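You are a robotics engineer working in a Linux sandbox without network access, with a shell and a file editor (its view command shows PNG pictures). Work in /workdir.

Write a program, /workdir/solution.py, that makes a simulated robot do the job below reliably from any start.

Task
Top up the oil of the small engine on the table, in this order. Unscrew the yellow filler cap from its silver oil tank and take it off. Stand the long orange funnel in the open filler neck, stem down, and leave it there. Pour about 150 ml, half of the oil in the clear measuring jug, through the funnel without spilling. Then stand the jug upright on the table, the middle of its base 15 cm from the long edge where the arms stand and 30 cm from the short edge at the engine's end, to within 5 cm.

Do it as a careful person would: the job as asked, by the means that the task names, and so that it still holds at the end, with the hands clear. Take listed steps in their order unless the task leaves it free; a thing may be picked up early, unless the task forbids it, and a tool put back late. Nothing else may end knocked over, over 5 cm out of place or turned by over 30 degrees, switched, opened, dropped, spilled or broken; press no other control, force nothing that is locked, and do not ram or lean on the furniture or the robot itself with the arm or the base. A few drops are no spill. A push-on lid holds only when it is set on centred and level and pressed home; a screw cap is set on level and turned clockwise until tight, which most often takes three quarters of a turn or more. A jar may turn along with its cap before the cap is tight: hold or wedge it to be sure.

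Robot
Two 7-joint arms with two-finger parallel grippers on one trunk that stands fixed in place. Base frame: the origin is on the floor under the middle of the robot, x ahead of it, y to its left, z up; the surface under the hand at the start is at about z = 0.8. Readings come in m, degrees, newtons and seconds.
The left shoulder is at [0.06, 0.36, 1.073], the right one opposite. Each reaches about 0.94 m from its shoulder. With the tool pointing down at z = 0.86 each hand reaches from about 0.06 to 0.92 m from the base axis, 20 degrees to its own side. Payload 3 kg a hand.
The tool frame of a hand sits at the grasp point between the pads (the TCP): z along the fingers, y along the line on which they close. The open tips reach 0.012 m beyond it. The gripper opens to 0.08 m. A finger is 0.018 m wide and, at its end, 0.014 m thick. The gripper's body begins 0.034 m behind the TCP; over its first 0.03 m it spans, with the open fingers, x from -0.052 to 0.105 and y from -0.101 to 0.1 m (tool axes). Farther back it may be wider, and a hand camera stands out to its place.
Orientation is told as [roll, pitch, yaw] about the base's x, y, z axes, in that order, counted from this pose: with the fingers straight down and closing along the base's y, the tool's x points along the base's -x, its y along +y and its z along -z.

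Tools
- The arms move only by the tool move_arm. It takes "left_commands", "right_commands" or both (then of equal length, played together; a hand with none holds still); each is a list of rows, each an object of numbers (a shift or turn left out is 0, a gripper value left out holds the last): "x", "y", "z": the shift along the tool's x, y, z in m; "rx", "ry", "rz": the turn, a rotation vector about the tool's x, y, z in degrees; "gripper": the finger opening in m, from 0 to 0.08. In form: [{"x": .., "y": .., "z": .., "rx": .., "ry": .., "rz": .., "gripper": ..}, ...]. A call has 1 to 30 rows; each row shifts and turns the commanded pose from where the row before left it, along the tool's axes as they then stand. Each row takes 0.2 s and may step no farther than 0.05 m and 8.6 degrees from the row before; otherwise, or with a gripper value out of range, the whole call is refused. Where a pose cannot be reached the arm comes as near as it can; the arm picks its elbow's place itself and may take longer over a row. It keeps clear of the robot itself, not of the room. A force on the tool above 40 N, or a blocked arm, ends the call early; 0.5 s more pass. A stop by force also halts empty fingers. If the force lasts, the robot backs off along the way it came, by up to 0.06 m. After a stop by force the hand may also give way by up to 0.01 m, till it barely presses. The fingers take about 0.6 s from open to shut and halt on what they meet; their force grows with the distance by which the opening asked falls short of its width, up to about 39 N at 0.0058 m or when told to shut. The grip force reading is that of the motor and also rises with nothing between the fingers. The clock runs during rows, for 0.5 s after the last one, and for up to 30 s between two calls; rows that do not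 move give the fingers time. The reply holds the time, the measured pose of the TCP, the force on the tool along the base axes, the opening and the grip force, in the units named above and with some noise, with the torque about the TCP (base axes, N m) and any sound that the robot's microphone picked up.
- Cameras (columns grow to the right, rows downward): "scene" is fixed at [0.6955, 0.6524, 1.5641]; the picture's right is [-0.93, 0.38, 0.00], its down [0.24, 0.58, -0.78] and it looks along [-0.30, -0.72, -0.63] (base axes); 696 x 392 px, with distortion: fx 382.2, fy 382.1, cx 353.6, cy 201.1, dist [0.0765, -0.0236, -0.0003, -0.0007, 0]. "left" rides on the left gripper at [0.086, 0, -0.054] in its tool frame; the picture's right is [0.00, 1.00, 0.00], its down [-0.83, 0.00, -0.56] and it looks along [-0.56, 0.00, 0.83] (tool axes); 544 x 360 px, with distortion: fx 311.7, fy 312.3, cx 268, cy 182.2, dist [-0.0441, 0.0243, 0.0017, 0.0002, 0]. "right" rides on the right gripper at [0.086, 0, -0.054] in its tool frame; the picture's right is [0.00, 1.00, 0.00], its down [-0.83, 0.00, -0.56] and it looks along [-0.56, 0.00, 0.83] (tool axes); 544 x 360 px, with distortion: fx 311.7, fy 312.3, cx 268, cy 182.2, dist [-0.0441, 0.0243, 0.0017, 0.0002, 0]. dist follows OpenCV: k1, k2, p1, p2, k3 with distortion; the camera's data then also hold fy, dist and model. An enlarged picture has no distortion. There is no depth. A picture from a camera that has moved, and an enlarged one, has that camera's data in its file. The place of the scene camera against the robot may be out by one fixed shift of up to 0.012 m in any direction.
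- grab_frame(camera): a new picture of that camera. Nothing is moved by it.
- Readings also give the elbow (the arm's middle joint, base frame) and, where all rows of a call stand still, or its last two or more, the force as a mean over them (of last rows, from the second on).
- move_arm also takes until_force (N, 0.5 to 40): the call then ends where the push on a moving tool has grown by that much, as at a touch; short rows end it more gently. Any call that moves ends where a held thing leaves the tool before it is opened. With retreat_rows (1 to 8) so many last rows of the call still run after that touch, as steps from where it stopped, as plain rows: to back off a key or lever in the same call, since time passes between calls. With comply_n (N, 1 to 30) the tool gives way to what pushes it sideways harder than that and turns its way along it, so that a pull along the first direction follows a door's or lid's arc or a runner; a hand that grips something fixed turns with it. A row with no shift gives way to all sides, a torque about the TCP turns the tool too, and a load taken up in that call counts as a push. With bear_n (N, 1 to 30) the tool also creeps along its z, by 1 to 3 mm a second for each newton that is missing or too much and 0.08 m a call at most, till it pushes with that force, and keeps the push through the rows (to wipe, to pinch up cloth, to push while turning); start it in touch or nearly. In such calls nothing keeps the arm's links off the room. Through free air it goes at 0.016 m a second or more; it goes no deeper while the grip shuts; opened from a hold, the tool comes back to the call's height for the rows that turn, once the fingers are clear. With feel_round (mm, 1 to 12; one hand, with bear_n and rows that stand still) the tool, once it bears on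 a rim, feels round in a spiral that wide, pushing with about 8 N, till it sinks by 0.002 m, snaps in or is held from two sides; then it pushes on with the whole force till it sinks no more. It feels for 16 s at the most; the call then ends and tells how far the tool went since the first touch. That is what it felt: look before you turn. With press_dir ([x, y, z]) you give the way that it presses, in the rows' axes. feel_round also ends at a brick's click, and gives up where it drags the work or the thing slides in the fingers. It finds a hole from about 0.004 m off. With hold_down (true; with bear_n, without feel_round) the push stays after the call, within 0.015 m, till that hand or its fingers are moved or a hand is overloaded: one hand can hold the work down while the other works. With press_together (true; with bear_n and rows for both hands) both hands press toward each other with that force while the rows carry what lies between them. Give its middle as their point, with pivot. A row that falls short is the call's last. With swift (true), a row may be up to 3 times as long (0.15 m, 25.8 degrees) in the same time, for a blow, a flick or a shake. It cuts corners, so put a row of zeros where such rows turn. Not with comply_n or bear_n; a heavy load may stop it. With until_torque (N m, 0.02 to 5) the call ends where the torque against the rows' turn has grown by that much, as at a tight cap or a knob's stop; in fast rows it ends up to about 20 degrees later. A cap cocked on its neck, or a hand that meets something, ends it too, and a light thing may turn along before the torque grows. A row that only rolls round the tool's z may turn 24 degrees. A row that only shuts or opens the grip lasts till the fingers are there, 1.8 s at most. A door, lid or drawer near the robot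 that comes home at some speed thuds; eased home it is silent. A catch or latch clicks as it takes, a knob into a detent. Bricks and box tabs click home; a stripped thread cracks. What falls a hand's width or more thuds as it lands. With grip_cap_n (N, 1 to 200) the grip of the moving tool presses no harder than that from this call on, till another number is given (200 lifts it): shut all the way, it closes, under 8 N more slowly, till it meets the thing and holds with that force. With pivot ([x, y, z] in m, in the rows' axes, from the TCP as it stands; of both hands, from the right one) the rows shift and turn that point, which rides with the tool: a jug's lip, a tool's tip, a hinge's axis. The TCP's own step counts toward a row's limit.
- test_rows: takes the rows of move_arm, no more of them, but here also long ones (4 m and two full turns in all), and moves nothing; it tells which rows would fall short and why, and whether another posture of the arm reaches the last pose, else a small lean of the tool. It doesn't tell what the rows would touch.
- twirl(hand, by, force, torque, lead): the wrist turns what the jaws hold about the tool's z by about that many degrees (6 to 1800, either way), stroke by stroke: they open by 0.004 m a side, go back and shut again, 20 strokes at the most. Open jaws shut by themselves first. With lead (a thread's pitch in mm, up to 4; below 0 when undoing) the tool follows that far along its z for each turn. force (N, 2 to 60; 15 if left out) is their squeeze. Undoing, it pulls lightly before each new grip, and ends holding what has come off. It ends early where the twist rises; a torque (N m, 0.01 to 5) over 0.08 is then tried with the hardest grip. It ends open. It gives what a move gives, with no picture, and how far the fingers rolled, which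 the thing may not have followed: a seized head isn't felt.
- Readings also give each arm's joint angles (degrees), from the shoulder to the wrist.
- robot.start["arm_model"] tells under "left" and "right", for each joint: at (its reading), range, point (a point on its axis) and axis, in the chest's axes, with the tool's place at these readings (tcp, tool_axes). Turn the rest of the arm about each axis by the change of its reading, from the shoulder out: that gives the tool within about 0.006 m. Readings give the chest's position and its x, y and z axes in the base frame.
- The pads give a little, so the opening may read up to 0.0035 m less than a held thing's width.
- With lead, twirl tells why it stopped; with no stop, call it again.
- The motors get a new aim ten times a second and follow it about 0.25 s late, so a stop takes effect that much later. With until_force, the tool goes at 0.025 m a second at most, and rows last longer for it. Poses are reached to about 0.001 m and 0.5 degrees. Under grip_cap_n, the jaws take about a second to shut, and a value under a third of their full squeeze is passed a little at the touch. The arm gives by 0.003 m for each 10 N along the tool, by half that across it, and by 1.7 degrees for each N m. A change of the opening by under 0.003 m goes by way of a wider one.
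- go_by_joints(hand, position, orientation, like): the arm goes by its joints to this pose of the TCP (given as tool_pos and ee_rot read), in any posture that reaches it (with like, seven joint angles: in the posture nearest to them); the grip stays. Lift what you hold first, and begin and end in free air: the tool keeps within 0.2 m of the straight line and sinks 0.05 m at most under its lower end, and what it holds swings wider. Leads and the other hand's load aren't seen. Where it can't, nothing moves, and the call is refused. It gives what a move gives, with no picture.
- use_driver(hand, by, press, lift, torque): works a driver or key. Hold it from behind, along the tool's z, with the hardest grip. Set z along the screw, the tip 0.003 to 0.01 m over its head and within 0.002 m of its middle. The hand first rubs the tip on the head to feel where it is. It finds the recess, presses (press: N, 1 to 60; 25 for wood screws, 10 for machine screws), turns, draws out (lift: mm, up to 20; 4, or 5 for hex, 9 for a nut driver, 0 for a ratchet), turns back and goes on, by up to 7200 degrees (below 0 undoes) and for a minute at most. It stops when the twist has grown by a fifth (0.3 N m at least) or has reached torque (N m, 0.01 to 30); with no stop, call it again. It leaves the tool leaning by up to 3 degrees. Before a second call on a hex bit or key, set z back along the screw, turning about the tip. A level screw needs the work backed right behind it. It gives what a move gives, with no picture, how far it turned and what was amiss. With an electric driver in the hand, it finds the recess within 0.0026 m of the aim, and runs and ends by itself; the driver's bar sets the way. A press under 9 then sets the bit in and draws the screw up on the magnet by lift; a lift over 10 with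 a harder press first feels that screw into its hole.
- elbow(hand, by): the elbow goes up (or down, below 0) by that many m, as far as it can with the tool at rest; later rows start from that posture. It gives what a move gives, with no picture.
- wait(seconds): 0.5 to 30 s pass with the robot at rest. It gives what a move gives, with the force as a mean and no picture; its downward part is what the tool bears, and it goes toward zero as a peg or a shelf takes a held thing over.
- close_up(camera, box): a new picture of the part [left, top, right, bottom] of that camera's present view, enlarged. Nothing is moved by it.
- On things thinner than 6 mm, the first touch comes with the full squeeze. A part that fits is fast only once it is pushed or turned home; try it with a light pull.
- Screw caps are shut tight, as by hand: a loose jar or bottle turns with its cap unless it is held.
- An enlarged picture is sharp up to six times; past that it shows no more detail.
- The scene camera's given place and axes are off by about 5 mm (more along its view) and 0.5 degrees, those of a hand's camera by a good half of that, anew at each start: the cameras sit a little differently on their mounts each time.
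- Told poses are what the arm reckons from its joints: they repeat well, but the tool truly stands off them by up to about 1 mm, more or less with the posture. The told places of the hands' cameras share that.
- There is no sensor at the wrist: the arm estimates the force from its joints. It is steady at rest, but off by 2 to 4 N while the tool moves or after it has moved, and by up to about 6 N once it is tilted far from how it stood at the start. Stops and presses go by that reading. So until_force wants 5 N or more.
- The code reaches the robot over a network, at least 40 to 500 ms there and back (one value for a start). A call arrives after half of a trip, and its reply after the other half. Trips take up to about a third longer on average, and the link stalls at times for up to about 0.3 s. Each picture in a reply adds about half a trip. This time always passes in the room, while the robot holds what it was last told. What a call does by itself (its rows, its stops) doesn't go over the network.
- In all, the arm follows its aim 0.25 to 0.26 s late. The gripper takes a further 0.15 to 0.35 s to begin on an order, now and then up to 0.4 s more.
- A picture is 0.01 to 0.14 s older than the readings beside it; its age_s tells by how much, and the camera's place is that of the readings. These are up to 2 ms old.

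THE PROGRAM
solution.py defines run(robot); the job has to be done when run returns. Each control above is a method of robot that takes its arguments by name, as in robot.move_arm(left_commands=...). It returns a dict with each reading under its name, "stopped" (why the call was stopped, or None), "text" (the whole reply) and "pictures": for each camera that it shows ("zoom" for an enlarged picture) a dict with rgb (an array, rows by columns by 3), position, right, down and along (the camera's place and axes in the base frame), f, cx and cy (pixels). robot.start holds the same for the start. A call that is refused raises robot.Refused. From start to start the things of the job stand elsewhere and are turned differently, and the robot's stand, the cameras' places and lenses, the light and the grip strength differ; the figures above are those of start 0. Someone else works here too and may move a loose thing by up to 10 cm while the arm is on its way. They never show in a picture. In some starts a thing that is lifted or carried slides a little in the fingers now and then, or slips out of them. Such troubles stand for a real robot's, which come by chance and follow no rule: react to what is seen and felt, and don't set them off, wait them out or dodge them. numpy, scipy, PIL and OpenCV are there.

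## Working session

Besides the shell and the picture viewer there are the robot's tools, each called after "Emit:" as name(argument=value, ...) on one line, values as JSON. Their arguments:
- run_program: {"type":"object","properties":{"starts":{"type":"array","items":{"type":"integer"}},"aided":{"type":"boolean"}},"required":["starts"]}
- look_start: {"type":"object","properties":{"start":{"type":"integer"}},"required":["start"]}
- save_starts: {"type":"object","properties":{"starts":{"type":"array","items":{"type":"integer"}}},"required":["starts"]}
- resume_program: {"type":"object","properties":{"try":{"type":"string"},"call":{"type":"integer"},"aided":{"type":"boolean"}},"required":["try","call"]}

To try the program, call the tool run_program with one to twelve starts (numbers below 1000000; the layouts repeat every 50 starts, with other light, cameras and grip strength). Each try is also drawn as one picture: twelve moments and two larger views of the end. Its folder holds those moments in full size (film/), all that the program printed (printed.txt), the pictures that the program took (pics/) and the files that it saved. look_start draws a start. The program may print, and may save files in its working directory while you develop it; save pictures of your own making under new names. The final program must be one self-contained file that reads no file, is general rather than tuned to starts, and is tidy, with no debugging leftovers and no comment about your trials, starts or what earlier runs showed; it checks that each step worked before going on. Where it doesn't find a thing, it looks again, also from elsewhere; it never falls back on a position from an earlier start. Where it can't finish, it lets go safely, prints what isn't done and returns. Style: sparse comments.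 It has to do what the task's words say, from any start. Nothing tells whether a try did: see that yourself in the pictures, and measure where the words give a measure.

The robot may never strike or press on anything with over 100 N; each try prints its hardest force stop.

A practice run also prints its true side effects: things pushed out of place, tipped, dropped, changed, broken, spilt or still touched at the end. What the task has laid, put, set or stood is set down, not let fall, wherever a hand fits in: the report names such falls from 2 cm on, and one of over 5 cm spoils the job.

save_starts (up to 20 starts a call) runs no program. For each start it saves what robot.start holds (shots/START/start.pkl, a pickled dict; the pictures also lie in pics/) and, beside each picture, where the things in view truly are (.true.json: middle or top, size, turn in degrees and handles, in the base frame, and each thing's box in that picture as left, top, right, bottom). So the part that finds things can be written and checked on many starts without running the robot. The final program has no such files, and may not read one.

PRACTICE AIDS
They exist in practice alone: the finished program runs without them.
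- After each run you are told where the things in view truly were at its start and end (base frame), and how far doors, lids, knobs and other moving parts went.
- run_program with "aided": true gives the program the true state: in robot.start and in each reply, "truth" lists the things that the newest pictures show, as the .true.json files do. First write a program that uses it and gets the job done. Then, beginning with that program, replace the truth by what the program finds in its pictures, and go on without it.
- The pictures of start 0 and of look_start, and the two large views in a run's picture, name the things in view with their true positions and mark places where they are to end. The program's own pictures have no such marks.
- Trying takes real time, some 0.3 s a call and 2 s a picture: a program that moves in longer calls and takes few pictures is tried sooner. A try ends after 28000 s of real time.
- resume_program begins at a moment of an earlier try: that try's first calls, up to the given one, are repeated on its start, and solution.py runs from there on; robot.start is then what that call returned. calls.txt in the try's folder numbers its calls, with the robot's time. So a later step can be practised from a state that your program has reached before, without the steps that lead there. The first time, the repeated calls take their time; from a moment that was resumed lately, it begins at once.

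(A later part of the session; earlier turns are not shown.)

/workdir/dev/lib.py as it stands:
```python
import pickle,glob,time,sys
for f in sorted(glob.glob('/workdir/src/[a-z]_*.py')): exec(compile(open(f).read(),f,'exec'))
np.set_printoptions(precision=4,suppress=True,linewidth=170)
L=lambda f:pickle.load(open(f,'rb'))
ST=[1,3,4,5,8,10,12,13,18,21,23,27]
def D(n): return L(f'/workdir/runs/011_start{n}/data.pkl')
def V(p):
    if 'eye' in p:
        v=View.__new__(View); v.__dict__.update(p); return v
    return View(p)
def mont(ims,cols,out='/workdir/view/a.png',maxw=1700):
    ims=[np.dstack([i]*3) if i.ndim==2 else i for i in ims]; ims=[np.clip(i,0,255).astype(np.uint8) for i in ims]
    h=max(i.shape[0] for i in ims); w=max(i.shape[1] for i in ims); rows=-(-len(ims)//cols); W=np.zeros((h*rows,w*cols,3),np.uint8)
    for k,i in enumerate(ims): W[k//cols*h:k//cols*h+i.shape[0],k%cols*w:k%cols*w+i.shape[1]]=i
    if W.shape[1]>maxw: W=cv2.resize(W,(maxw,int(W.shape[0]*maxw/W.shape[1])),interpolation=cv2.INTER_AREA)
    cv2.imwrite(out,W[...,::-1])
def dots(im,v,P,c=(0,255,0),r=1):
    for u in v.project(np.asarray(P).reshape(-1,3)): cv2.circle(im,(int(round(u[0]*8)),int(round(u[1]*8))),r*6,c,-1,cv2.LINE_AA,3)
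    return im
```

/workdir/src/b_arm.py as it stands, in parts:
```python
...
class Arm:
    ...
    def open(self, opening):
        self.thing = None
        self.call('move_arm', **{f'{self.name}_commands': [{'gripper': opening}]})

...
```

```bash
cd /workdir && cat src/d_things.py; cat dev/mk8.sh dev/x8.py dev/study4.py
```

```text
class Floor:
    """Where a view shows the bare cloth; what the thing itself hides counts as bare."""
    CELL = 0.004
    HAND = np.array([[x, y, -0.034] for x in (-0.03, 0, 0.03) for y in np.linspace(-0.1, 0.1, 11)]
                    + [[0.086, y, -0.04] for y in (-0.02, 0, 0.02)])

    def __init__(self, view, thing=None):
        bare = cv2.morphologyEx(view.cloth(), cv2.MORPH_CLOSE, np.ones((3, 3)))
        if thing and thing.pose is not None:
            for centre, radius in zip(apply(thing.pose, thing.balls[:, :3]), thing.balls[:, 3]):
                pixels = radius * view.f[0] / max((centre - view.eye) @ view.pose[:3, 2], 0.1)
                cv2.circle(bare, tuple(map(int, view.project(centre))), int(pixels) + 3, 1, cv2.FILLED)
        grid = level_grid(view, TABLE, self.CELL)
        bare = np.pad(view.rectify(bare, grid) & view.shows(grid), 1)
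        self.origin = grid[0, 0, :2] - self.CELL
        self.margins = cv2.distanceTransform(bare, cv2.DIST_L2, 5) * self.CELL

    def margin(self, points):
        return map_coordinates(self.margins, ((points[:, :2] - self.origin) / self.CELL).T, order=1)

    def crowding(self, T):
        """How much of the hand at T would be low over something."""
        points = apply(T, self.HAND)
        return (np.maximum(0, TABLE + 0.08 - points[:, 2]) * (self.margin(points) < 0.005)).sum()


# ---------------------------------------------------------------- the loose things

class Thing:
    """pose is where it was last seen; grasps, balls and box are in its own frame."""
    pose = floor = None
    spare_grasps = []  # good only for moving it about

    def __init__(self, room):
        self.room = room

    def is_at(self, T):
        self.pose = T
        if T is None:
            self.room.drop(self.name)
        else:
            self.room.put(self.name, T, *self.box)

    def handier(self, shoulder):
        """Round which point, how far from it and with which headings to seek a handier place."""
        p = self.pose[:3, 3]
        return p + 0.1 * unit(at_height(shoulder - p, 0)), 0.12, azimuth(self.pose[:3, 2]) + np.array([0, -25, 25])

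    @staticmethod
    def leanings(grasp):
        """How it may be tilted as it leaves the table, each with its cost."""
        return [(0, pose())]

    def gripped(self, arm):
        """Tells whether the hand has shut on it as planned."""
        return True

    def follow(self):
        """Takes note of a slide in the fingers; tells whether it is still held well."""
        return True


class Cap(Thing):
    name, opening, widths, stand_off = 'cap', 0.058, (0.033, 0.043), 0.1
    balls = np.array([[0, 0, 0.009, 0.022]])
    box = [0, 0, 0], [0, 0, 0], 0.022
    grasps = [pose([0, 0, 0.016], turn(UP, yaw) @ TOOL_DOWN) for yaw in (0, 30, -30, 60, -60, 90, -90)]
    spare_grasps = [pose([0, 0, 0.016], turn(UP, yaw) @ turn(Y, -15) @ TOOL_DOWN) for yaw in range(-90, 91, 30)]
    on_edge = inverted = False

    @staticmethod
    def resting(p, heading):
        return pose(at_height(p, TABLE), turn(UP, heading))

    def find(self, view):
        """Only near where it is thought to be."""
        near = [p for p in yellow_spots(view) if self.pose is not None and apart(p, self.pose[:3, 3]) < 0.05]
        return fit_loose_cap(view, near[0]) if near else None


class Funnel(Thing):
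    name, opening, widths, stand_off = 'funnel', 0.048, (0.025, 0.035), 0.16
    balls = np.array([[0, 0, s, r + 0.005] for s, r in zip(FUNNEL.s[1::2], FUNNEL.r[1::2])])
    box = [0, 0, 0.03], [0, 0, 0.21], 0.04
    grasps = [backed(pose([0, 0, 0.13], turn(UP, roll) @ axes(-X, -UP)), 0.003) for roll in (20, 0, -20)]
    resting = staticmethod(lying_funnel)
    find = staticmethod(find_lying_funnel)


GRIP_ANGLE = 34


def wall_grasp(round_by=0.0, up_mm=0.0, twist=0.0):
    """One finger inside and one outside the jug's wall, beside the handle; or as it is after a slide."""
    pinch = pose([0.0557, 0, 0.114], turn(Y, 3.4) @ axes(-UP, Y))
    return pose(R=turn(UP, GRIP_ANGLE + round_by)) @ backed(pinch, up_mm / 1000) @ pose(R=turn(Y, twist))


class Scale:
    """The jug's printed scale as the holding hand's camera sees it; tells how the jug slides in the fingers."""

    def __init__(self, arm):
        self.arm, self.slide = arm, np.zeros(3)
        angles, heights = (a.ravel() for a in np.meshgrid(np.arange(60, 130, 1.2), np.arange(0.03, 0.136, 0.0015)))
        self.points = az(angles) * (0.0502 + 0.0594 * heights)[:, None] + heights[:, None] * UP
        self.first = self.ink(arm.view())
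        ink = self.sample(self.first, [self.slide])[0]
        self.middle = (angles * ink).sum() / (ink.sum() + 1e-6)

    @staticmethod
    def ink(view):
        return np.clip(cv2.morphologyEx(brightness(view), cv2.MORPH_BLACKHAT, disc(7).astype(np.uint8)) - 0.2, 0, 0.4)

    def sample(self, image, slides):
        lens = self.arm.lens
        to_lens = lens.pose @ inv(self.arm.mount)
        points = np.array([apply(to_lens @ inv(wall_grasp(*slide)), self.points) for slide in slides])
        return lens.sample(image, points)

    def follow(self):
        now = self.ink(self.arm.view())
        slides = np.array(list(itertools.product(range(-9, 10, 3), range(-3, 43, 3), range(-15, 16, 3))))
        nearby = np.array(list(itertools.product(range(-2, 3), repeat=3)))
        for blur, finer in ((6, 1.2), (3, 0.4), (1.5, 0)):
            wanted = self.sample(cv2.GaussianBlur(self.first, (0, 0), blur), [np.zeros(3)])[0]
            seen = self.sample(cv2.GaussianBlur(now, (0, 0), blur), slides)
            match = unit(seen - seen.mean(1, keepdims=True) + 1e-9) @ unit(wanted - wanted.mean() + 1e-9)
            slide = slides[match.argmax()]
            slides = slide + finer * nearby
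        if match.max() > 0.45 and np.abs(slide - self.slide).max() > 0.7:
            self.slide, self.arm.held = slide, inv(wall_grasp(*slide))
        return match.max() > 0.45 and np.abs(slide).max() < 12


class Jug(Thing):
    name, opening, widths, stand_off = 'jug', 0.035, (0.0012, 0.007), 0.13
    balls = np.array([[0, 0, 0.03, 0.058], [0, 0, 0.075, 0.062], [0, 0, 0.125, 0.072],
                      [0.085, 0, 0.06, 0.025], [0.085, 0, 0.11, 0.025]])
    box = [0, 0, 0], [0.03, 0, 0.085], 0.08
    grasps = [wall_grasp()]
    spare_grasps = [wall_grasp(side - GRIP_ANGLE) for side in (120, -45, -120)]
    resting = staticmethod(standing_jug)
    find = staticmethod(find_jug)

    def handier(self, shoulder):
        middle, heading = self.pose[:3, 3], azimuth(self.pose[:3, 0])
        wish = middle - max(0, middle[1] - shoulder[1] - 0.5) * Y
        return wish, 0.12, sorted(range(-45, 181, 45), key=lambda h: abs(wrap(h - heading)))

    @staticmethod
    def leanings(grasp):
        """Leaning onto the outer finger, its own weight wedges it between the pads."""
        side = azimuth(grasp[:3, 3])
        edge = pose(0.05 * az(side))
        return [(cost, edge @ pose(R=turn(az(side + 90), lean)) @ inv(edge))
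                for cost, lean in ((0, 22), (2, 12), (4, 0))]

    def gripped(self, arm):
        self.scale = Scale(arm) if np.allclose(arm.held @ self.grasps[0], pose()) else None
        return self.scale is None or abs(self.scale.middle - 90) < 11

    def follow(self):
        return self.scale is None or self.scale.follow()


def tilted_jug(lip, heading, tilt):
    R = turn(UP, heading) @ turn(Y, -tilt)
    return pose(lip - R @ LIP, R)


def outflow(tilts, onset, poured):
    """Oil (ml) that has left the jug after rows at these tilts, if it starts to run at the tilt onset."""
    for tilt in np.repeat(tilts, 4):
        over = np.clip(tilt - onset, 0, 25)
        poured += 0.05 * 5.19 * (max(0.0, 21.83 * over - 0.426 * over ** 2 - poured) / 30) ** 1.76
    return poured
./build.sh dev 1 0; cat dev/resume.py >> solution.py; sed -e "s/__MODE__/$1/" dev/x8.py >> solution.py

MODE=__MODE__
_run=None
def run(robot):
    global SPY
    SPY=Spy(R(robot)); job=Job(SPY); SPY.job=job; arm=job.right
    job.left.park()
    job.room.put('engine', pose(), [0.55, -2, 0], [2, 2, TABLE + 0.4])
    job.look_down(np.array([0.6,-0.1,0.8]),0.62).view(); job.look_down(np.array([0.45,0.1,0.8]),0.62).view()
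    job.neck=at_height(np.array(TRU['engine oil sump']['centre'])+[0.04,0,0],CAP_SEAT); job.goal=at_height(job.neck,TABLE)+[-0.375,0.02,0]
    base = pose(at_height(job.neck, TABLE))
    job.room.put('engine', base, [0.07, -0.25, 0], [0.3, 0.12, 0.39]); job.room.put('tank', base, [-0.1, -0.28, 0], [0.07, 0.06, 0.2]); job.room.put('neck', base, [0, 0, 0], [0, 0, 0.21], 0.02)
    job.look_at(job.jug); job.look_at(job.funnel)
    wish = at_height(job.neck, TABLE) + [-0.14, 0.16, 0]
    floor = Floor(job.look_down(wish).view())
    places = [T for T in job.places(job.cap, floor, wish, 0.12, (0, 45, -45)) if apart(T[:3, 3], job.goal) > 0.17][:60]
    def state(): t=TRU.get('oil filler cap'); return t and (t['centre'],t['tilt'])
    _le=lettering
    def le(v,m): r=_le(v,m); print('  lettering',SPY.n,round(r,3),state()); return r
    globals()['lettering']=le
    try:
        for mode in MODE:
            if mode!='asis':
                C=np.array(state()[0]); job.left.park(); job.right.park(); opts=[]
                for arm in (job.right,):
                    for y0 in range(0,360,30):
                        T=pose(at_height(C,0.8165),turn(UP,y0)@turn(Y,-20)@TOOL_DOWN)
                        way=[backed(T,0.1),T,moved(T,0.2*UP)]
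                        opts.append((arm.effort(way,(*ON_TABLE,'cap')),arm,way))
                e,arm,way=min(opts,key=lambda o:o[0]); T=way[1]
                arm.open(0.06)
                if e==math.inf or not arm.go(way,(*ON_TABLE,'cap')): print('no go'); continue
                arm.line(T,step=0.01); arm.open(0.0); arm.line(way[2])
                opts=[]
                for y1 in range(0,360,20):
                    P=pose(at_height(wish+[-0.03,0.04,0],0.8+mode[2]),turn(UP,y1)@turn(Y,mode[1])@TOOL_DOWN)
                    way=[moved(P,0.2*UP),P]
                    opts.append((arm.effort(way,(*ON_TABLE,'cap'))+abs(wrap(y1-mode[0]))/30,y1,way))
                e,y1,way=min(opts,key=lambda o:o[0]); print('release',e,y1,[(o[1],round(o[0],1)) for o in opts if o[0]<math.inf]); P=way[1]
                if e==math.inf or not arm.go(way,(*ON_TABLE,'cap')): print('no go 2'); return
                arm.line(moved(P,0.04*UP)); arm.line(P,until_force=8); print(arm.pose()[:3,3]); arm.open(0.06); arm.line(backed(arm.aim,0.05),moved(P,0.2*UP)); arm.view()
            job.cap.is_at(None); print('before',state())
            print('righted',job.right_cap(),state())
        job.withdraw()
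    finally: pickle.dump(LOG,open('log.pkl','wb'))
_wrap(Job,'hand_over',lambda j,r,a:(a.name,r.name)); _wrap(Job,'tip_cap',lambda j,r:r); _wrap(Job,'see_cap',lambda j,r,a:(r,r and (j.cap.pose[:3,3],j.cap.pose[:3,2],j.cap.inverted)))
exec(open('/workdir/dev/lib.py').read()); exec(open('/workdir/dev/fake.py').read())
class NoFloor:
    def crowding(s,T): return 0
lean=lambda yaw,l:pose([0,0,0.016],turn(UP,yaw)@turn(Y,l)@TOOL_DOWN)
SP={'a':[lean(y,-15) for y in range(-90,91,30)],'b':[lean(y,25) for y in (0,-45,45,-90,90,135,-135,180)]}
for nx,ny in ((0.8,-0.17),(0.7,-0.3)):
    j=Job(Fake(0)); j.neck=np.array([nx,ny,CAP_SEAT]); base=pose(at_height(j.neck,TABLE))
    j.room.put('engine', base, [0.07, -0.25, 0], [0.3, 0.12, 0.39]); j.room.put('tank', base, [-0.1, -0.28, 0], [0.07, 0.06, 0.2]); j.room.put('neck', base, [0, 0, 0], [0, 0, 0.21], 0.02)
    j.left.park(); j.right.park(); j.cap.floor=NoFloor(); print(nx,ny)
    for dx in (0.16,0.12,0.08,0.04,0,-0.04,-0.08,-0.12,-0.16):
        row=''
        for dy in (0.36,0.3,0.24,0.2,0.16,0.14,0.12,0.06,0):
            if dx>-0.11 and dy<0.11: row+='   '; continue
            j.cap.is_at(pose([nx+dx,ny+dy,TABLE])); c='.'
            for name,gs in (('v',None),*SP.items()):
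                if any(j.plan(a,j.cap,j.cap.pose,[[]],gs)[0]<math.inf for a in (j.right,j.left)): c=name; break
            row+=' '+c+' '
        print(f'{dx:5.2f}',row,flush=True)
```

```bash
cd /workdir && cat src/c_view.py
```

```text
# ---------------------------------------------------------------- pictures

class View:
    def __init__(self, picture):
        self.rgb = np.asarray(picture['rgb'])
        self.eye = np.array(picture['position'], float)
        self.pose = pose(self.eye, np.column_stack([picture['right'], picture['down'], picture['along']]))
        self.f = np.array([picture['f'], picture.get('fy') or picture['f']])
        self.centre = np.array([picture['cx'], picture['cy']])
        self.dist = np.zeros(5) if picture.get('dist') is None else np.array(picture['dist'], float)

    def project(self, points):
        local = (np.asarray(points) - self.eye) @ self.pose[:3, :3]
        depth = np.maximum(local[..., 2], 1e-4)
        x, y = np.clip(local[..., 0] / depth, -1.6, 1.6), np.clip(local[..., 1] / depth, -1.6, 1.6)
        k1, k2, p1, p2, k3 = self.dist
        r = x * x + y * y
        gain = 1 + r * (k1 + r * (k2 + r * k3))
        bent = [x * gain + 2 * p1 * x * y + p2 * (r + 2 * x * x), y * gain + p1 * (r + 2 * y * y) + 2 * p2 * x * y]
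        return np.stack(bent, -1) * self.f + self.centre

    def rays(self, pixels):
        flat = (np.asarray(pixels, float).reshape(-1, 1, 2) - self.centre) / self.f
        flat = cv2.undistortPoints(flat, np.eye(3), self.dist)[:, 0]
        return unit(np.c_[flat, np.ones(len(flat))] @ self.pose[:3, :3].T)

    def on_level(self, pixels, z):
        rays = self.rays(pixels)
        return self.eye + rays * ((z - self.eye[2]) / np.minimum(rays[:, 2], -1e-3))[:, None]

    def shows(self, points, margin=2):
        pixels = self.project(points)
        return ((pixels >= margin) & (pixels <= np.array(self.rgb.shape[1::-1]) - 1 - margin)).all(-1)

    def sample(self, image, points):
        pixels = self.project(points)
        return map_coordinates(image, [pixels[..., 1], pixels[..., 0]], float, order=1, mode='nearest')

    def rectify(self, image, grid):
        pixels = self.project(grid).astype(np.float32)
        return cv2.remap(image, pixels[..., 0], pixels[..., 1], cv2.INTER_LINEAR)

    def coloured(self, hue, saturation, value):
        h, s, v = cv2.split(cv2.cvtColor(cv2.GaussianBlur(self.rgb.astype(np.float32) / 255, (0, 0), 0.7),
                                         cv2.COLOR_RGB2HSV))
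        return ((h > hue[0]) & (h < hue[1]) & (s > saturation) & (v > value)).astype(np.uint8)

    def cloth(self):
        return self.coloured((205, 255), 0.3, 0.03)


def level_grid(view, z, cell):
    """Points of the level z under the view, rows along x and columns along y."""
    h, w = view.rgb.shape[:2]
    corners = view.on_level([(0, 0), (w, 0), (0, h), (w, h)], z)
    low, high = np.maximum(corners.min(0), [0.05, -0.95, z]), np.minimum(corners.max(0), [1.15, 0.95, z])
    xs, ys = (np.arange(low[i], max(high[i], low[i] + 0.2), cell) for i in (0, 1))
    return np.stack(np.meshgrid(xs, ys, [z], indexing='ij'), -1)[:, :, 0]


def disc(radius):
    n = math.ceil(radius)
    return (np.hypot(*np.mgrid[-n:n + 1, -n:n + 1]) <= radius).astype(np.float32)


def peaks(score, count, spacing):
    score = score.copy()
    for _ in range(count):
        i, j = np.unravel_index(score.argmax(), score.shape)
        yield i, j, score[i, j]
        score[max(0, i - spacing):i + spacing, max(0, j - spacing):j + spacing] = score.min()


def filled(mask):
    contours, _ = cv2.findContours(cv2.morphologyEx(mask, cv2.MORPH_CLOSE, np.ones((3, 3))),
                                   cv2.RETR_EXTERNAL, cv2.CHAIN_APPROX_SIMPLE)
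    return cv2.drawContours(np.zeros_like(mask), contours, -1, 1, cv2.FILLED)


def settle(misses, limits, scales):
    """Robust Gauss-Newton from zero. misses(x) gives residuals and their weights; x is held to its limits."""
    x = np.zeros(len(limits))
    for scale in scales:
        miss, weight = misses(x)
        slopes = np.array([(misses(x + 0.05 * d)[0] - miss) / 0.05 for d in np.eye(len(x))]).T
        weight = weight / (scale ** 2 + miss ** 2)
        x = x - np.linalg.solve(slopes.T @ (slopes * weight[:, None]) + np.diag(1 / limits ** 2),
                                slopes.T @ (weight * miss) + x / limits ** 2)
    return x


def straight_edge(points):
    """Most of the points lie on the line second = a + b * first; gives a, b and their number."""
    random = np.random.default_rng(0)
    best = np.zeros(len(points), bool)
    for _ in range(150 if len(points) > 30 else 0):
        p, q = points[random.choice(len(points), 2, replace=False)]
        if abs(q[0] - p[0]) > 0.05 and abs(q[1] - p[1]) < 0.6 * abs(q[0] - p[0]):
            near = np.abs(p[1] + (points[:, 0] - p[0]) * (q[1] - p[1]) / (q[0] - p[0]) - points[:, 1]) < 0.003
            best = near if near.sum() > best.sum() else best
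    if best.sum() < 30:
        return 0.0, 0.0, 0
    b, a = np.polyfit(*points[best].T, 1)
    return a, b, best.sum()


def find_corner(view):
    """The table's corner between the arms' long edge and the right end: x across the table, y along it."""
    grid = level_grid(view, TABLE, 0.002)
    mask = cv2.morphologyEx(view.rectify(view.cloth(), grid), cv2.MORPH_OPEN, np.ones((3, 3)))
    count, labels, stats, _ = cv2.connectedComponentsWithStats(mask)
    if count < 2:
        return None
    table = labels == 1 + stats[1:, cv2.CC_STAT_AREA].argmax()
    near = grid[table.argmax(0), np.arange(table.shape[1])][table.any(0)]
    end = grid[np.arange(len(table)), table.argmax(1)][table.any(1)]
    x0, slope, long_run = straight_edge(near[view.shows(near, 8)][:, [1, 0]])
    y0, end_slope, short_run = straight_edge(end[view.shows(end, 8)][:, :2])
    if long_run < 100 or short_run < 50 or abs(slope + end_slope) > 0.07:
        return None
    y = (y0 + end_slope * x0) / (1 - end_slope * slope)
    return pose([x0 + slope * y, y, TABLE], turn(UP, -math.degrees(math.atan(slope))))


class Turned:
    """A plain-coloured thing that is round about the z of its pose; found by its outline."""

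    def __init__(self, profile, colour, rings):
        stations, radii = np.array(profile).T
        self.colour, self.length = colour, stations[-1]
        self.s = np.linspace(0, self.length, rings + 2)
        self.r = np.interp(self.s, stations, radii)
        self.slope = np.gradient(self.r, self.s)

    def mask(self, view):
        """Its colour, with the edge put half way up the step in red less blue."""
        rough, small, large = filled(view.coloured(*self.colour)), np.ones((3, 3)), np.ones((7, 7))
        warmth = cv2.GaussianBlur(view.rgb[..., 0].astype(np.float32) - view.rgb[..., 2], (0, 0), 0.7)
        inside = 2 * warmth > cv2.dilate(warmth, large) + cv2.erode(warmth, large)
        return filled(cv2.erode(rough, small, iterations=3) | cv2.dilate(rough, small) & inside)

    def outline(self, T, eye):
        """Points of the outline as seen from eye, and which of them count."""
        axis = T[:3, 2]
        centres = T[:3, 3] + self.s[:, None] * axis
        along = (centres - eye) @ axis
        away = centres[0] - eye - along[0] * axis
        u, v = unit(away), np.cross(axis, unit(away))
        grazing = np.arccos(np.clip((self.slope * along - self.r) / np.linalg.norm(away), -1, 1))
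        points = [centres + self.r[:, None] * (np.cos(grazing)[:, None] * u + side * np.sin(grazing)[:, None] * v)
                  for side in (1, -1)]
        counts = [np.sin(grazing) > 0.05] * 2
        for i, outward in ((0, -1), (-1, 1)):
            angles = np.linspace(-1, 1, 4 + int(self.r[i] / 0.003))[1:-1]
            angles = angles * grazing[i] if outward * along[i] < 0 else math.pi + angles * (math.pi - grazing[i])
            points.append(centres[i] + self.r[i] * (np.cos(angles)[:, None] * u + np.sin(angles)[:, None] * v))
            counts.append(np.ones(len(angles), bool))
        return np.vstack(points), np.concatenate(counts)

    def fit(self, views, T, slack, lean, anchor=0.0, above=0.0):
        """Fits the pose, held near T: the point at anchor within slack (m) along each axis of the base,
        the turns about its x and y within lean (degrees). Gives also the share of the outline that matches;
        only what is higher than above counts."""
        fields = []
        for view in views:
            mask = self.mask(view)
            fields.append(cv2.GaussianBlur(cv2.distanceTransform(1 - mask, cv2.DIST_L2, 5) - 0.5 * (1 - mask)
                                           - cv2.distanceTransform(mask, cv2.DIST_L2, 5) + 0.5 * mask, (0, 0), 0.8))

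        def placed(x):
            R = T[:3, :3] @ Rotation.from_rotvec([x[3], x[4], 0], degrees=True).as_matrix()
            return pose(T[:3, 3] + x[:3] / 1000 + anchor * (T[:3, 2] - R[:, 2]), R)

        def measure(x):
            P, out = placed(x), []
            for view, field in zip(views, fields):
                points, counts = self.outline(P, view.eye)
                pixel = 1000 * np.linalg.norm(points - view.eye, axis=1) / view.f[0]
                counts &= view.shows(points) & (points[:, 2] > above)
                out.append((view.sample(field, points) * pixel + x[5], counts, pixel))
            return out

        def misses(x):
            miss, seen, _ = map(np.concatenate, zip(*measure(x)))
            return miss, 0.3 * seen

        x = settle(misses, np.r_[1000 * np.array(slack), lean, 0.7], (8, 8, 5, 5, 3, 3, 2, 2, 1, 1, 1, 1))
        return placed(x), min((seen & (np.abs(miss) < 1.2 + pixel)).sum() / max(seen.sum(), 0.5 * len(seen))
                              for miss, seen, pixel in measure(x))


CAP_HIGH = 0.018
CAP_SEAT = TABLE + 0.212
CAP = Turned([(0, 0.0192), (CAP_HIGH, 0.0192)], ((25, 68), 0.55, 0.2), 3)
LOOSE_CAP = Turned([(0, 0.0192), (CAP_HIGH, 0.0192)], ((20, 68), 0.45, 0.06), 3)
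FUNNEL = Turned([(0, 0.0055), (0.143, 0.0155), (0.215, 0.0335), (0.229, 0.039)], ((9, 43), 0.55, 0.17), 28)


def find_caps(view, z):
    """Middles of the undersides of all that looks like the cap standing at the level z, best first."""
    cell = 0.002
    grid = level_grid(view, z + CAP_HIGH / 2, cell)
    mask = view.rectify(CAP.mask(view).astype(np.float32), grid)
    inner, outer = disc(0.016 / cell), disc(0.034 / cell)
    outer -= np.pad(disc(0.026 / cell), (len(outer) - len(disc(0.026 / cell))) // 2)
    score = cv2.filter2D(mask, -1, inner / inner.sum()) - cv2.filter2D(mask, -1, outer / outer.sum())
    found = [CAP.fit([view], pose(at_height(grid[i, j], z)), (0.05, 0.05, 1e-4), (0.05, 0.05))
             for i, j, value in peaks(score, 3, 15) if value > 0.55]
    return [T[:3, 3] for T, share in sorted(found, key=lambda f: -f[1]) if share > 0.7]


def yellow_spots(view):
    """Middles of the yellow patches of the cap's size that have cloth round them."""
    grid, cloth = level_grid(view, TABLE + 0.014, 0.002), view.cloth()
    _, labels, stats, _ = cv2.connectedComponentsWithStats(view.rectify(CAP.mask(view), grid))
    sized = np.flatnonzero(np.abs(stats[:, cv2.CC_STAT_AREA] - 370) < 250)
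    spots = [at_height(grid[labels == i].mean(0), TABLE) for i in sized]
    return [p for p in spots if view.sample(cloth, p + 0.04 * az(np.arange(0, 360, 10))).mean() > 0.55]


def fit_loose_cap(view, spot):
    """The cap at that spot, flat (either way up) or on its edge; wants a near or enlarged picture."""
    guesses = [(pose(spot), 0.05)] + [(pose(spot + 0.0192 * UP - CAP_HIGH / 2 * az(heading), axes(az(heading), UP)), 25)
                                      for heading in (-60, -15, 30, 75)]
    fits = [LOOSE_CAP.fit([view], guess, (0.02, 0.02, 1e-4), (swivel, 0.05), CAP_HIGH / 2) for guess, swivel in guesses]
    T, share = max(fits, key=lambda fit: fit[1] + 0.1 * fit[0][2, 2])
    return T if share > 0.8 else None


def lettering(view, middle):
    """How much of the flat cap's upper face is thin dark strokes; only its top has them."""
    xs = np.arange(-0.018, 0.018, 0.0002)
    grid = at_height(middle, TABLE + CAP_HIGH) + xs[:, None, None] * X + xs[None, :, None] * Y
    red = view.rectify(view.rgb[..., 0], grid)
    strokes = red < 0.55 * cv2.morphologyEx(red, cv2.MORPH_CLOSE, disc(10).astype(np.uint8))
    return strokes[np.hypot(*np.meshgrid(xs, xs)) < 0.011].mean()


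def lying_funnel(tip, heading):
    """Its pose on the table: z from the tip to the mouth, x upward."""
    return pose(at_height(tip, TABLE + 0.0055), axes(az(heading) + 0.149 * UP, UP))


def orange_patches(view):
    """The larger orange patches, as points of the level where a lying funnel would be."""
    grid = level_grid(view, TABLE + 0.022, 0.002)
    count, labels, stats, _ = cv2.connectedComponentsWithStats(view.rectify(FUNNEL.mask(view), grid))
    areas = stats[1:, cv2.CC_STAT_AREA]
    return [grid[labels == 1 + i] for i in np.argsort(-areas)[:3] if areas[i] > 450]


def find_lying_funnel(view):
    best, best_share = None, 0.7
    for patch in orange_patches(view):
        middle = patch.mean(0)
        direction = np.linalg.svd(patch - middle, full_matrices=False)[2][0]
        for d in (direction, -direction):
            s = (patch - middle) @ d
            for start in {round(s.min(), 2), round(s.max() - FUNNEL.length - 0.01, 2)}:
                guess = lying_funnel(middle + start * d, azimuth(d))
                T, share = FUNNEL.fit([view], guess, (0.05, 0.05, 5e-4), (20, 0.3))
                if share > best_share:
                    best, best_share = T, share
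        if best is not None:
            break
    return best


# The jug's pose: the middle of its base, z up its axis, x toward its handle.
JUG_HIGH = 0.144
RIM_ANGLES = np.arange(0, 360, 4.0)
RIM = az(RIM_ANGLES) * (0.0587 + 0.0114 * np.exp(-0.5 * ((RIM_ANGLES - 180) / 12.6) ** 2))[:, None] + JUG_HIGH * UP
RIM_OUT = unit(np.cross(np.roll(RIM, -1, 0) - np.roll(RIM, 1, 0), UP))
RIM_OFFSETS = np.linspace(-0.004, 0.004, 21)
LIP = np.array([-0.071, 0, JUG_HIGH])


def standing_jug(p, heading):
    return pose(at_height(p, TABLE), turn(UP, heading))


def brightness(view):
    return np.log(cv2.GaussianBlur(view.rgb[..., :2].min(2).astype(np.float32), (0, 0), 0.6) + 15)


def rim_contrast(view, light, T):
    """For each point of the rim: how far a bright line stands out at each of the RIM_OFFSETS from it."""
    offsets = np.linspace(-0.008, 0.008, 41)
    across = view.sample(light, apply(T, RIM[:, None] + RIM_OUT[:, None] * offsets[:, None]))
    contrast = across[:, 10:-10] - np.maximum(across[:, :-20], across[:, 20:])
    return np.clip(contrast, 0, None) * view.shows(apply(T, RIM))[:, None]


def find_jug(view):
    """The standing jug, by the bright line of its rim."""
    cell, light = 0.0015, brightness(view)
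    grid = level_grid(view, TABLE + JUG_HIGH, cell)
    flat = cv2.GaussianBlur(view.rectify(light, grid), (0, 0), 0.7)
    ridges = np.minimum(cv2.morphologyEx(flat, cv2.MORPH_TOPHAT, disc(3).astype(np.uint8)), 0.3) * view.shows(grid)
    ring = disc(0.0605 / cell)
    ring -= np.pad(disc(0.057 / cell), (len(ring) - len(disc(0.057 / cell))) // 2)
    score = cv2.filter2D(ridges.astype(np.float32), -1, ring / ring.sum(), borderType=cv2.BORDER_CONSTANT)
    moves = np.c_[RIM_OUT[:, :2], np.cross(RIM, RIM_OUT)[:, 2], (RIM * RIM_OUT).sum(1)]
    spout = np.abs(RIM_ANGLES - 180) < 18

    def fitted(T, part):
        for _ in range(4):
            strength = rim_contrast(view, light, T)
            miss = RIM_OFFSETS[strength.argmax(1)]
            weight = np.minimum(strength.max(1), 0.2) * part / (1 + (miss / 0.003) ** 2)
            dx, dy, spin, scale = np.linalg.lstsq(moves * weight[:, None], miss * weight, rcond=1e-3)[0]
            T = T @ pose([dx, dy, 0], turn(UP, np.clip(math.degrees(spin), -6, 6)))
            T = moved(T, np.clip(scale, -0.02, 0.02) * (view.eye - apply(T, JUG_HIGH * UP)))
        return T

    def spout_evidence(T):
        bulging, plain = (np.minimum(rim_contrast(view, light, P)[:, 4:-4].max(1), 0.4)
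                          for P in (T, T @ pose(R=turn(UP, 180))))
        return (bulging - 0.6 * np.roll(plain, len(RIM) // 2))[spout].mean()

    best, best_share = None, 0.7
    for i, j, _ in peaks(score, 3, 20):
        middle = fitted(standing_jug(grid[i, j], 0), np.abs(RIM_ANGLES - 180) > 35)[:3, 3]
        T = fitted(max((pose(middle, turn(UP, a)) for a in range(0, 360, 6)), key=spout_evidence), 1)
        share = (rim_contrast(view, light, T)[:, 4:-4].max(1) > 0.08).mean()
        if share > best_share and abs(T[2, 3] - TABLE) < 0.022 and spout_evidence(T) > 0.11:
            best, best_share = pose(at_height(T[:3, 3], TABLE), T[:3, :3]), share
    return best


def read_gauge(view, tube):
    """Height of the oil in the sight glass that stands near tube."""
    across = unit(np.cross(UP, tube - view.eye))
    us, zs = np.arange(-0.016, 0.016, 0.0002), TABLE + np.arange(0.072, 0.124, 0.0001)
    grid = at_height(tube, 0) + us[None, :, None] * across + zs[:, None, None] * UP
    red, green, blue = cv2.split(cv2.GaussianBlur(view.rectify(view.rgb.astype(np.float32), grid), (0, 0), 1.5))
    amber = (np.minimum(green, red) - blue) / (red + green + blue + 10)
    stripe = np.repeat([-1, 0, 0.8, 0, -1], [8, 9, 20, 9, 8])
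    middle = np.convolve(amber[:70].mean(0), stripe, 'valid').argmax() + len(stripe) // 2
    column = amber[:, middle - 5:middle + 5].mean(1)
    full, empty = np.median(column[:70]), np.percentile(column, 10)
    if not view.shows(grid[[0, -1], middle]).all() or full - empty < 0.08:
        return None
    low = np.convolve(column < (full + empty) / 2, np.ones(15), 'valid') == 15
    return zs[low.argmax()] if low.any() else None
```

View /workdir/view/a.png

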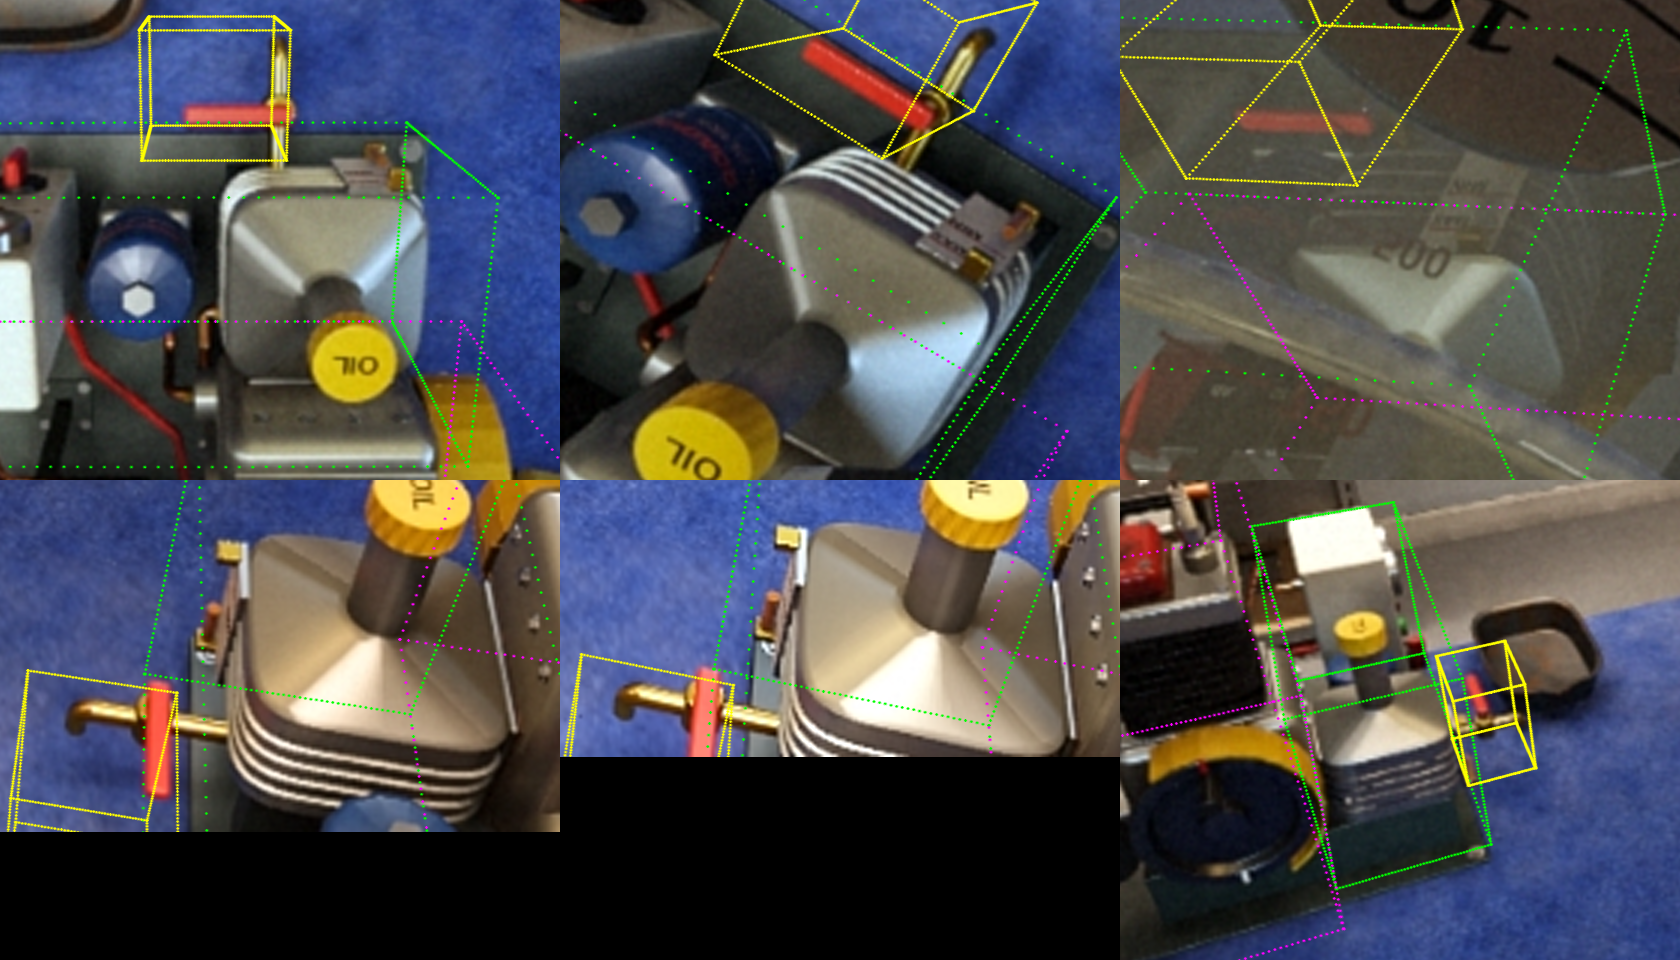

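```bash
cd /workdir && ls runs | tail -30; cat runs/048_start30/printed.txt; sed -n 1,200p runs/048_start30/calls.txt | cut -c1-150 | sed -n 35,75p; ls dev
```

```text
040_start227
041_start203
042_start203
043_start224
044_start224
045_start224
046_start302
046_start305
046_start306
046_start309
046_start311
046_start314
046_start315
046_start317
046_start319
046_start322
046_start325
046_start329
047_start30
047_start31
047_start32
047_start33
047_start34
047_start35
047_start36
047_start37
047_start38
047_start39
048_start121
048_start30
The cap slipped out of the hand.
Not done (the fallen cap cannot be seen or reached): leaving the cap upright on the table.
35 64.4 s move_arm
36 65.7 s move_arm
37 68.3 s move_arm
38 70.2 s move_arm
39 72.9 s move_arm
40 74.0 s move_arm
41 75.0 s move_arm
42 76.5 s move_arm
43 79.1 s move_arm
44 81.1 s move_arm
45 83.8 s move_arm
46 84.8 s move_arm
47 85.9 s move_arm
48 87.3 s move_arm
49 90.0 s move_arm
50 92.0 s move_arm
51 94.6 s move_arm
52 95.7 s move_arm
53 96.7 s move_arm
54 98.2 s move_arm
55 101.0 s move_arm
56 103.0 s move_arm
57 105.6 s move_arm
58 106.6 s move_arm
59 108.9 s move_arm
60 110.5 s move_arm
61 116.2 s move_arm
62 117.9 s move_arm
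63 120.7 s move_arm
64 123.6 s go_by_joints
65 123.9 s close_up
66 126.3 s go_by_joints
67 126.6 s grab_frame
68 129.2 s go_by_joints
69 129.6 s close_up
70 130.2 s grab_frame
71 133.8 s go_by_joints
72 137.5 s go_by_joints
73 137.8 s grab_frame
74 140.6 s move_arm
75 142.7 s go_by_joints
base.py
e1.py
e2.py
e3.py
e4.py
e5.py
e6.py
e7.py
e8.py
edit.py
f1.py
fake.py
hooks.py
judge.py
jugs.pkl
kin.py
level.py
lib.py
log.py
m1.py
mk8.sh
mk9.sh
model.py
mont.py
off.py
r206.py
resume.py
s1.py
score.py
smoke.py
study1.py
study2.py
study3.py
study4.py
study5.py
summ.py
t1.py
x1.py
x2.py
x3.py
x4.py
x5.py
x6.py
x7.py
x8.py
x9.py
```

```bash
cd /workdir && ls runs/048_start30 runs/048_start30/pics | head -80; cat dev/resume.py; cat dev/hooks.py | head -80; cat dev/log.py
```

```text
runs/048_start30:
calls.txt
film
film.png
pics
printed.txt
solution.py

runs/048_start30/pics:
000_left.json
000_left.png
000_right.json
000_right.png
000_scene.json
000_scene.png
002_right.json
002_right.png
004_left.json
004_left.png
007_right.json
007_right.png
010_left.json
010_left.png
014_zoom.json
014_zoom.png
019_zoom.json
019_zoom.png
022_zoom.json
022_zoom.png
026_right.json
026_right.png
030_right.json
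030_right.png
085_zoom.json
085_zoom.png
087_right.json
087_right.png
089_zoom.json
089_zoom.png
090_right.json
090_right.png
095_right.json
095_right.png
098_right.json
098_right.png
110_zoom.json
110_zoom.png
112_zoom.json
112_zoom.png
117_zoom.json
117_zoom.png
119_zoom.json
119_zoom.png
124_zoom.json
124_zoom.png
126_zoom.json
126_zoom.png
131_right.json
131_right.png
133_right.json
133_right.png
137_right.json
137_right.png
142_right.json
142_right.png
144_right.json
144_right.png
146_right.json
146_right.png
149_right.json
149_right.png
151_right.json
151_right.png
154_zoom.json
154_zoom.png
155_zoom.json
155_zoom.png
156_right.json
156_right.png
160_zoom.json

TRU={}
class R:
    def __init__(s,robot):
        s._r=robot; s.Refused=robot.Refused; s.start=dict(robot.start)
        s.start['pictures']={n:robot.grab_frame(camera=n)['pictures'][n] for n in('left','right')}
    def __getattr__(s,n):
        def g(**k):
            o=getattr(s._r,n)(**k); t=o.get('truth')
            if t is not None: TRU.update({x['name']:x for x in (t['things'] if isinstance(t,dict) else t)})
            return o
        return g


# ---- dev hooks
import pickle
np.set_printoptions(precision=4,suppress=True,linewidth=200)
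NOFLOW=__NOFLOW__
TR={}; LOG=[]; GA=[]
def _truth(o):
    t=o.get('truth')
    if t is None: return {}
    return {x['name']:x for x in (t['things'] if isinstance(t,dict) else t)}
class Spy:
    def __init__(s,r): s._r=r; s.start=r.start; s.Refused=r.Refused; s.t=0; s.n=0; s.st=dict(r.start); s.tag=''; s.job=None
    def __getattr__(s,name):
        f=getattr(s._r,name)
        def g(**k):
            s.n+=1
            try: o=f(**k)
            except s._r.Refused as e:
                print('  REFUSED',s.n,name,str(e)[:150]); raise
            s.t=o.get('time',s.t); s.st.update(o); tr=_truth(o); TR.update(tr)
            if o.get('stopped') and not ('until_force' in k and 'force on the tool chan' in o['stopped']): print('  stop',s.n,round(s.t,1),s.tag,name,o['stopped'][:160])
            if 'sound' in o.get('text','').lower() or 'heard' in o.get('text','').lower(): print('  snd',s.n,[l for l in o['text'].split('\n') if 'sound' in l.lower() or 'heard' in l.lower()])
            e=dict(n=s.n,name=name,tag=s.tag,args=k,truth=tr,st={a:b for a,b in s.st.items() if a not in('pictures','arm_model','truth','text')},text=o.get('text'))
            if name in('grab_frame','close_up'): e['pic']=list(o['pictures'].values())[0]
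            if s.job: e['held']=s.job.right.held; e['neck']=s.job.neck; e['aim']=s.job.right.aim
            LOG.append(e)
            return o
        return g
SPY=None
def _wrap(cls,name,show=None):
    f=getattr(cls,name)
    def g(self,*a,**k):
        old=SPY.tag; SPY.tag=name; n0=SPY.n
        if isinstance(self,Job): SPY.job=self
        try: r=f(self,*a,**k)
        finally: SPY.tag=old
        if show: print(f'{n0}-{SPY.n} t={SPY.t:.0f} {name}',show(self,r,*a))
        return r
    setattr(cls,name,g)
def _p(T): return None if T is None else (T[:3,3].round(4),round(azimuth(T[:3,0] if T[2,2]>0.9 else T[:3,2])))
_wrap(Job,'survey')
_wrap(Job,'unscrew',lambda j,r:r)
_wrap(Job,'take',lambda j,r,arm,th,*a:(r,arm.name,th.name,arm.width,th.name=='jug' and round(azimuth(a[0][:3,3])),th.name=='jug' and round(math.degrees(math.acos(min(1,(a[1][3]@inv(a[0]))[2,2]))))))
_wrap(Job,'set_down')
_wrap(Job,'move_aside')
_sf=Job.see_funnel
def _s(self,T,*a):
    old=SPY.tag; SPY.tag='see_funnel'; r=_sf(self,T,*a); SPY.tag=old
    if r is None or gap(r,T)[0]>0.008 or gap(r,T)[1]>3: print('  see_funnel',SPY.n,old,r is not None and (((r[:3,3]-T[:3,3])*1000).round().tolist(),round(math.degrees(math.acos(min(1,r[2,2]))),1)))
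    return r
Job.see_funnel=_s
_wrap(Job,'insert',lambda j,r:r)
for _n in('gauge','look_at','seated_cap','take_post','dose','stand_jug','pour_oil','take_cap_off','stand_funnel'): _wrap(Job,_n)
_fo=Scale.follow
def _f(self):
    s0=self.slide; r=_fo(self)
    if not r or self.slide is not s0: print('  slide',SPY.n,SPY.tag,r,self.slide)
    return r
Scale.follow=_f
_gr=Jug.gripped
def _g(self,arm):
    r=_gr(self,arm); r or print('  scale',round(self.scale.middle,1)); return r
Jug.gripped=_g
_ga=Job.gauge
def _gg(self):
    r=_ga(self)
    if not NOFLOW: GA.append(r and round(r,4))
    return r
Job.gauge=_gg
if NOFLOW:
    def _dose(self,heading,rest):
        print('gauge',heading,rest,self.gauge(),self.funnel_stands(),self.jug.follow()); self.right.call('wait',seconds=5); self.right.view(); self.poured=150
    Job.dose=_dose
_line=Arm.line
def _l(self,*way,**k):
    r=_line(self,*way,**k)
    if not r and 'until_force' not in k: print('  short',SPY.n,SPY.tag,self.name,np.round(gap(self.pose(),way[-1]),3),self.read('joint angles'))
    if self.thing and PEEK and 'until_force' not in k and SPY.tag!='unscrew': self.view()
    return r
exec(open('/workdir/dev/lib.py').read())
def LG(run): return {e['n']:e for e in L(glob.glob(f'/workdir/runs/{run}/log.pkl')[0])}
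def show(run,a,b,h='right'):
    g=LG(run)
    for n in range(a,b+1):
        e=g.get(n)
        if e: s=e['st']; print(n,e['name'],e['tag'],round(s['time'],1),s[h+'_tool_pos'],s[h+'_ee_rot'],s[h+'_joint angles'],'el',s[h+'_elbow'],'F',s[h+'_force'],s[h+'_opening'],(s['stopped'] or '')[:40])
def inhand(run):
    g=LG(run); prev={}
    for n,e in g.items():
        s=e['st']
        for name in ('oil filler cap','long funnel','measuring jug'):
            t=e['truth'].get(name)
            if not t: continue
            c=np.array(t['centre'])
            for h in ('left','right'):
                T=pose(s[h+'_tool_pos'],Rotation.from_euler('xyz',s[h+'_ee_rot'],True).as_matrix()@TOOL_DOWN)
                if s[h+'_grip_force']>10 and np.linalg.norm(c-T[:3,3])<0.12:
                    loc=apply(inv(T),c)*1000
                    if (h,name) in prev and (np.abs(prev[h,name]-loc).max()<2.5 or e['tag']=='unscrew'): break
                    prev[h,name]=loc; print(n,round(s['time']),e['tag'],h,name,loc.round(0),'yaw-rel',round(wrap(t['yaw']-azimuth(T[:3,0]))),'tilt',t.get('tilt'),'tool',round(math.degrees(math.acos(-T[2,2]))),'w',s[h+'_opening']); break
            else:
                if name in prev and np.linalg.norm(prev[name]-c)>0.003: print(n,round(s['time']),e['tag'],'   free',name,c,t['yaw'],t.get('tilt'))
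                prev[name]=c
```

```bash
cd /workdir && ls runs/048_start30/pics | tail -24; python3 - <<'E'
from PIL import Image
import glob
fs=sorted(glob.glob('runs/048_start30/pics/*.png'))[-6:]
print(fs)
W=Image.new('RGB',(544*3,720))
for i,f in enumerate(fs): W.paste(Image.open(f).resize((544,360)),(544*(i%3),360*(i//3)))
W.save('view/a.png')
E
```

```text
160_zoom.json
160_zoom.png
161_zoom.json
161_zoom.png
162_right.json
162_right.png
166_zoom.json
166_zoom.png
169_right.json
169_right.png
171_right.json
171_right.png
174_right.json
174_right.png
176_right.json
176_right.png
183_right.json
183_right.png
185_right.json
185_right.png
187_zoom.json
187_zoom.png
188_right.json
188_right.png
['runs/048_start30/pics/174_right.png', 'runs/048_start30/pics/176_right.png', 'runs/048_start30/pics/183_right.png', 'runs/048_start30/pics/185_right.png', 'runs/048_start30/pics/187_zoom.png', 'runs/048_start30/pics/188_right.png']
```

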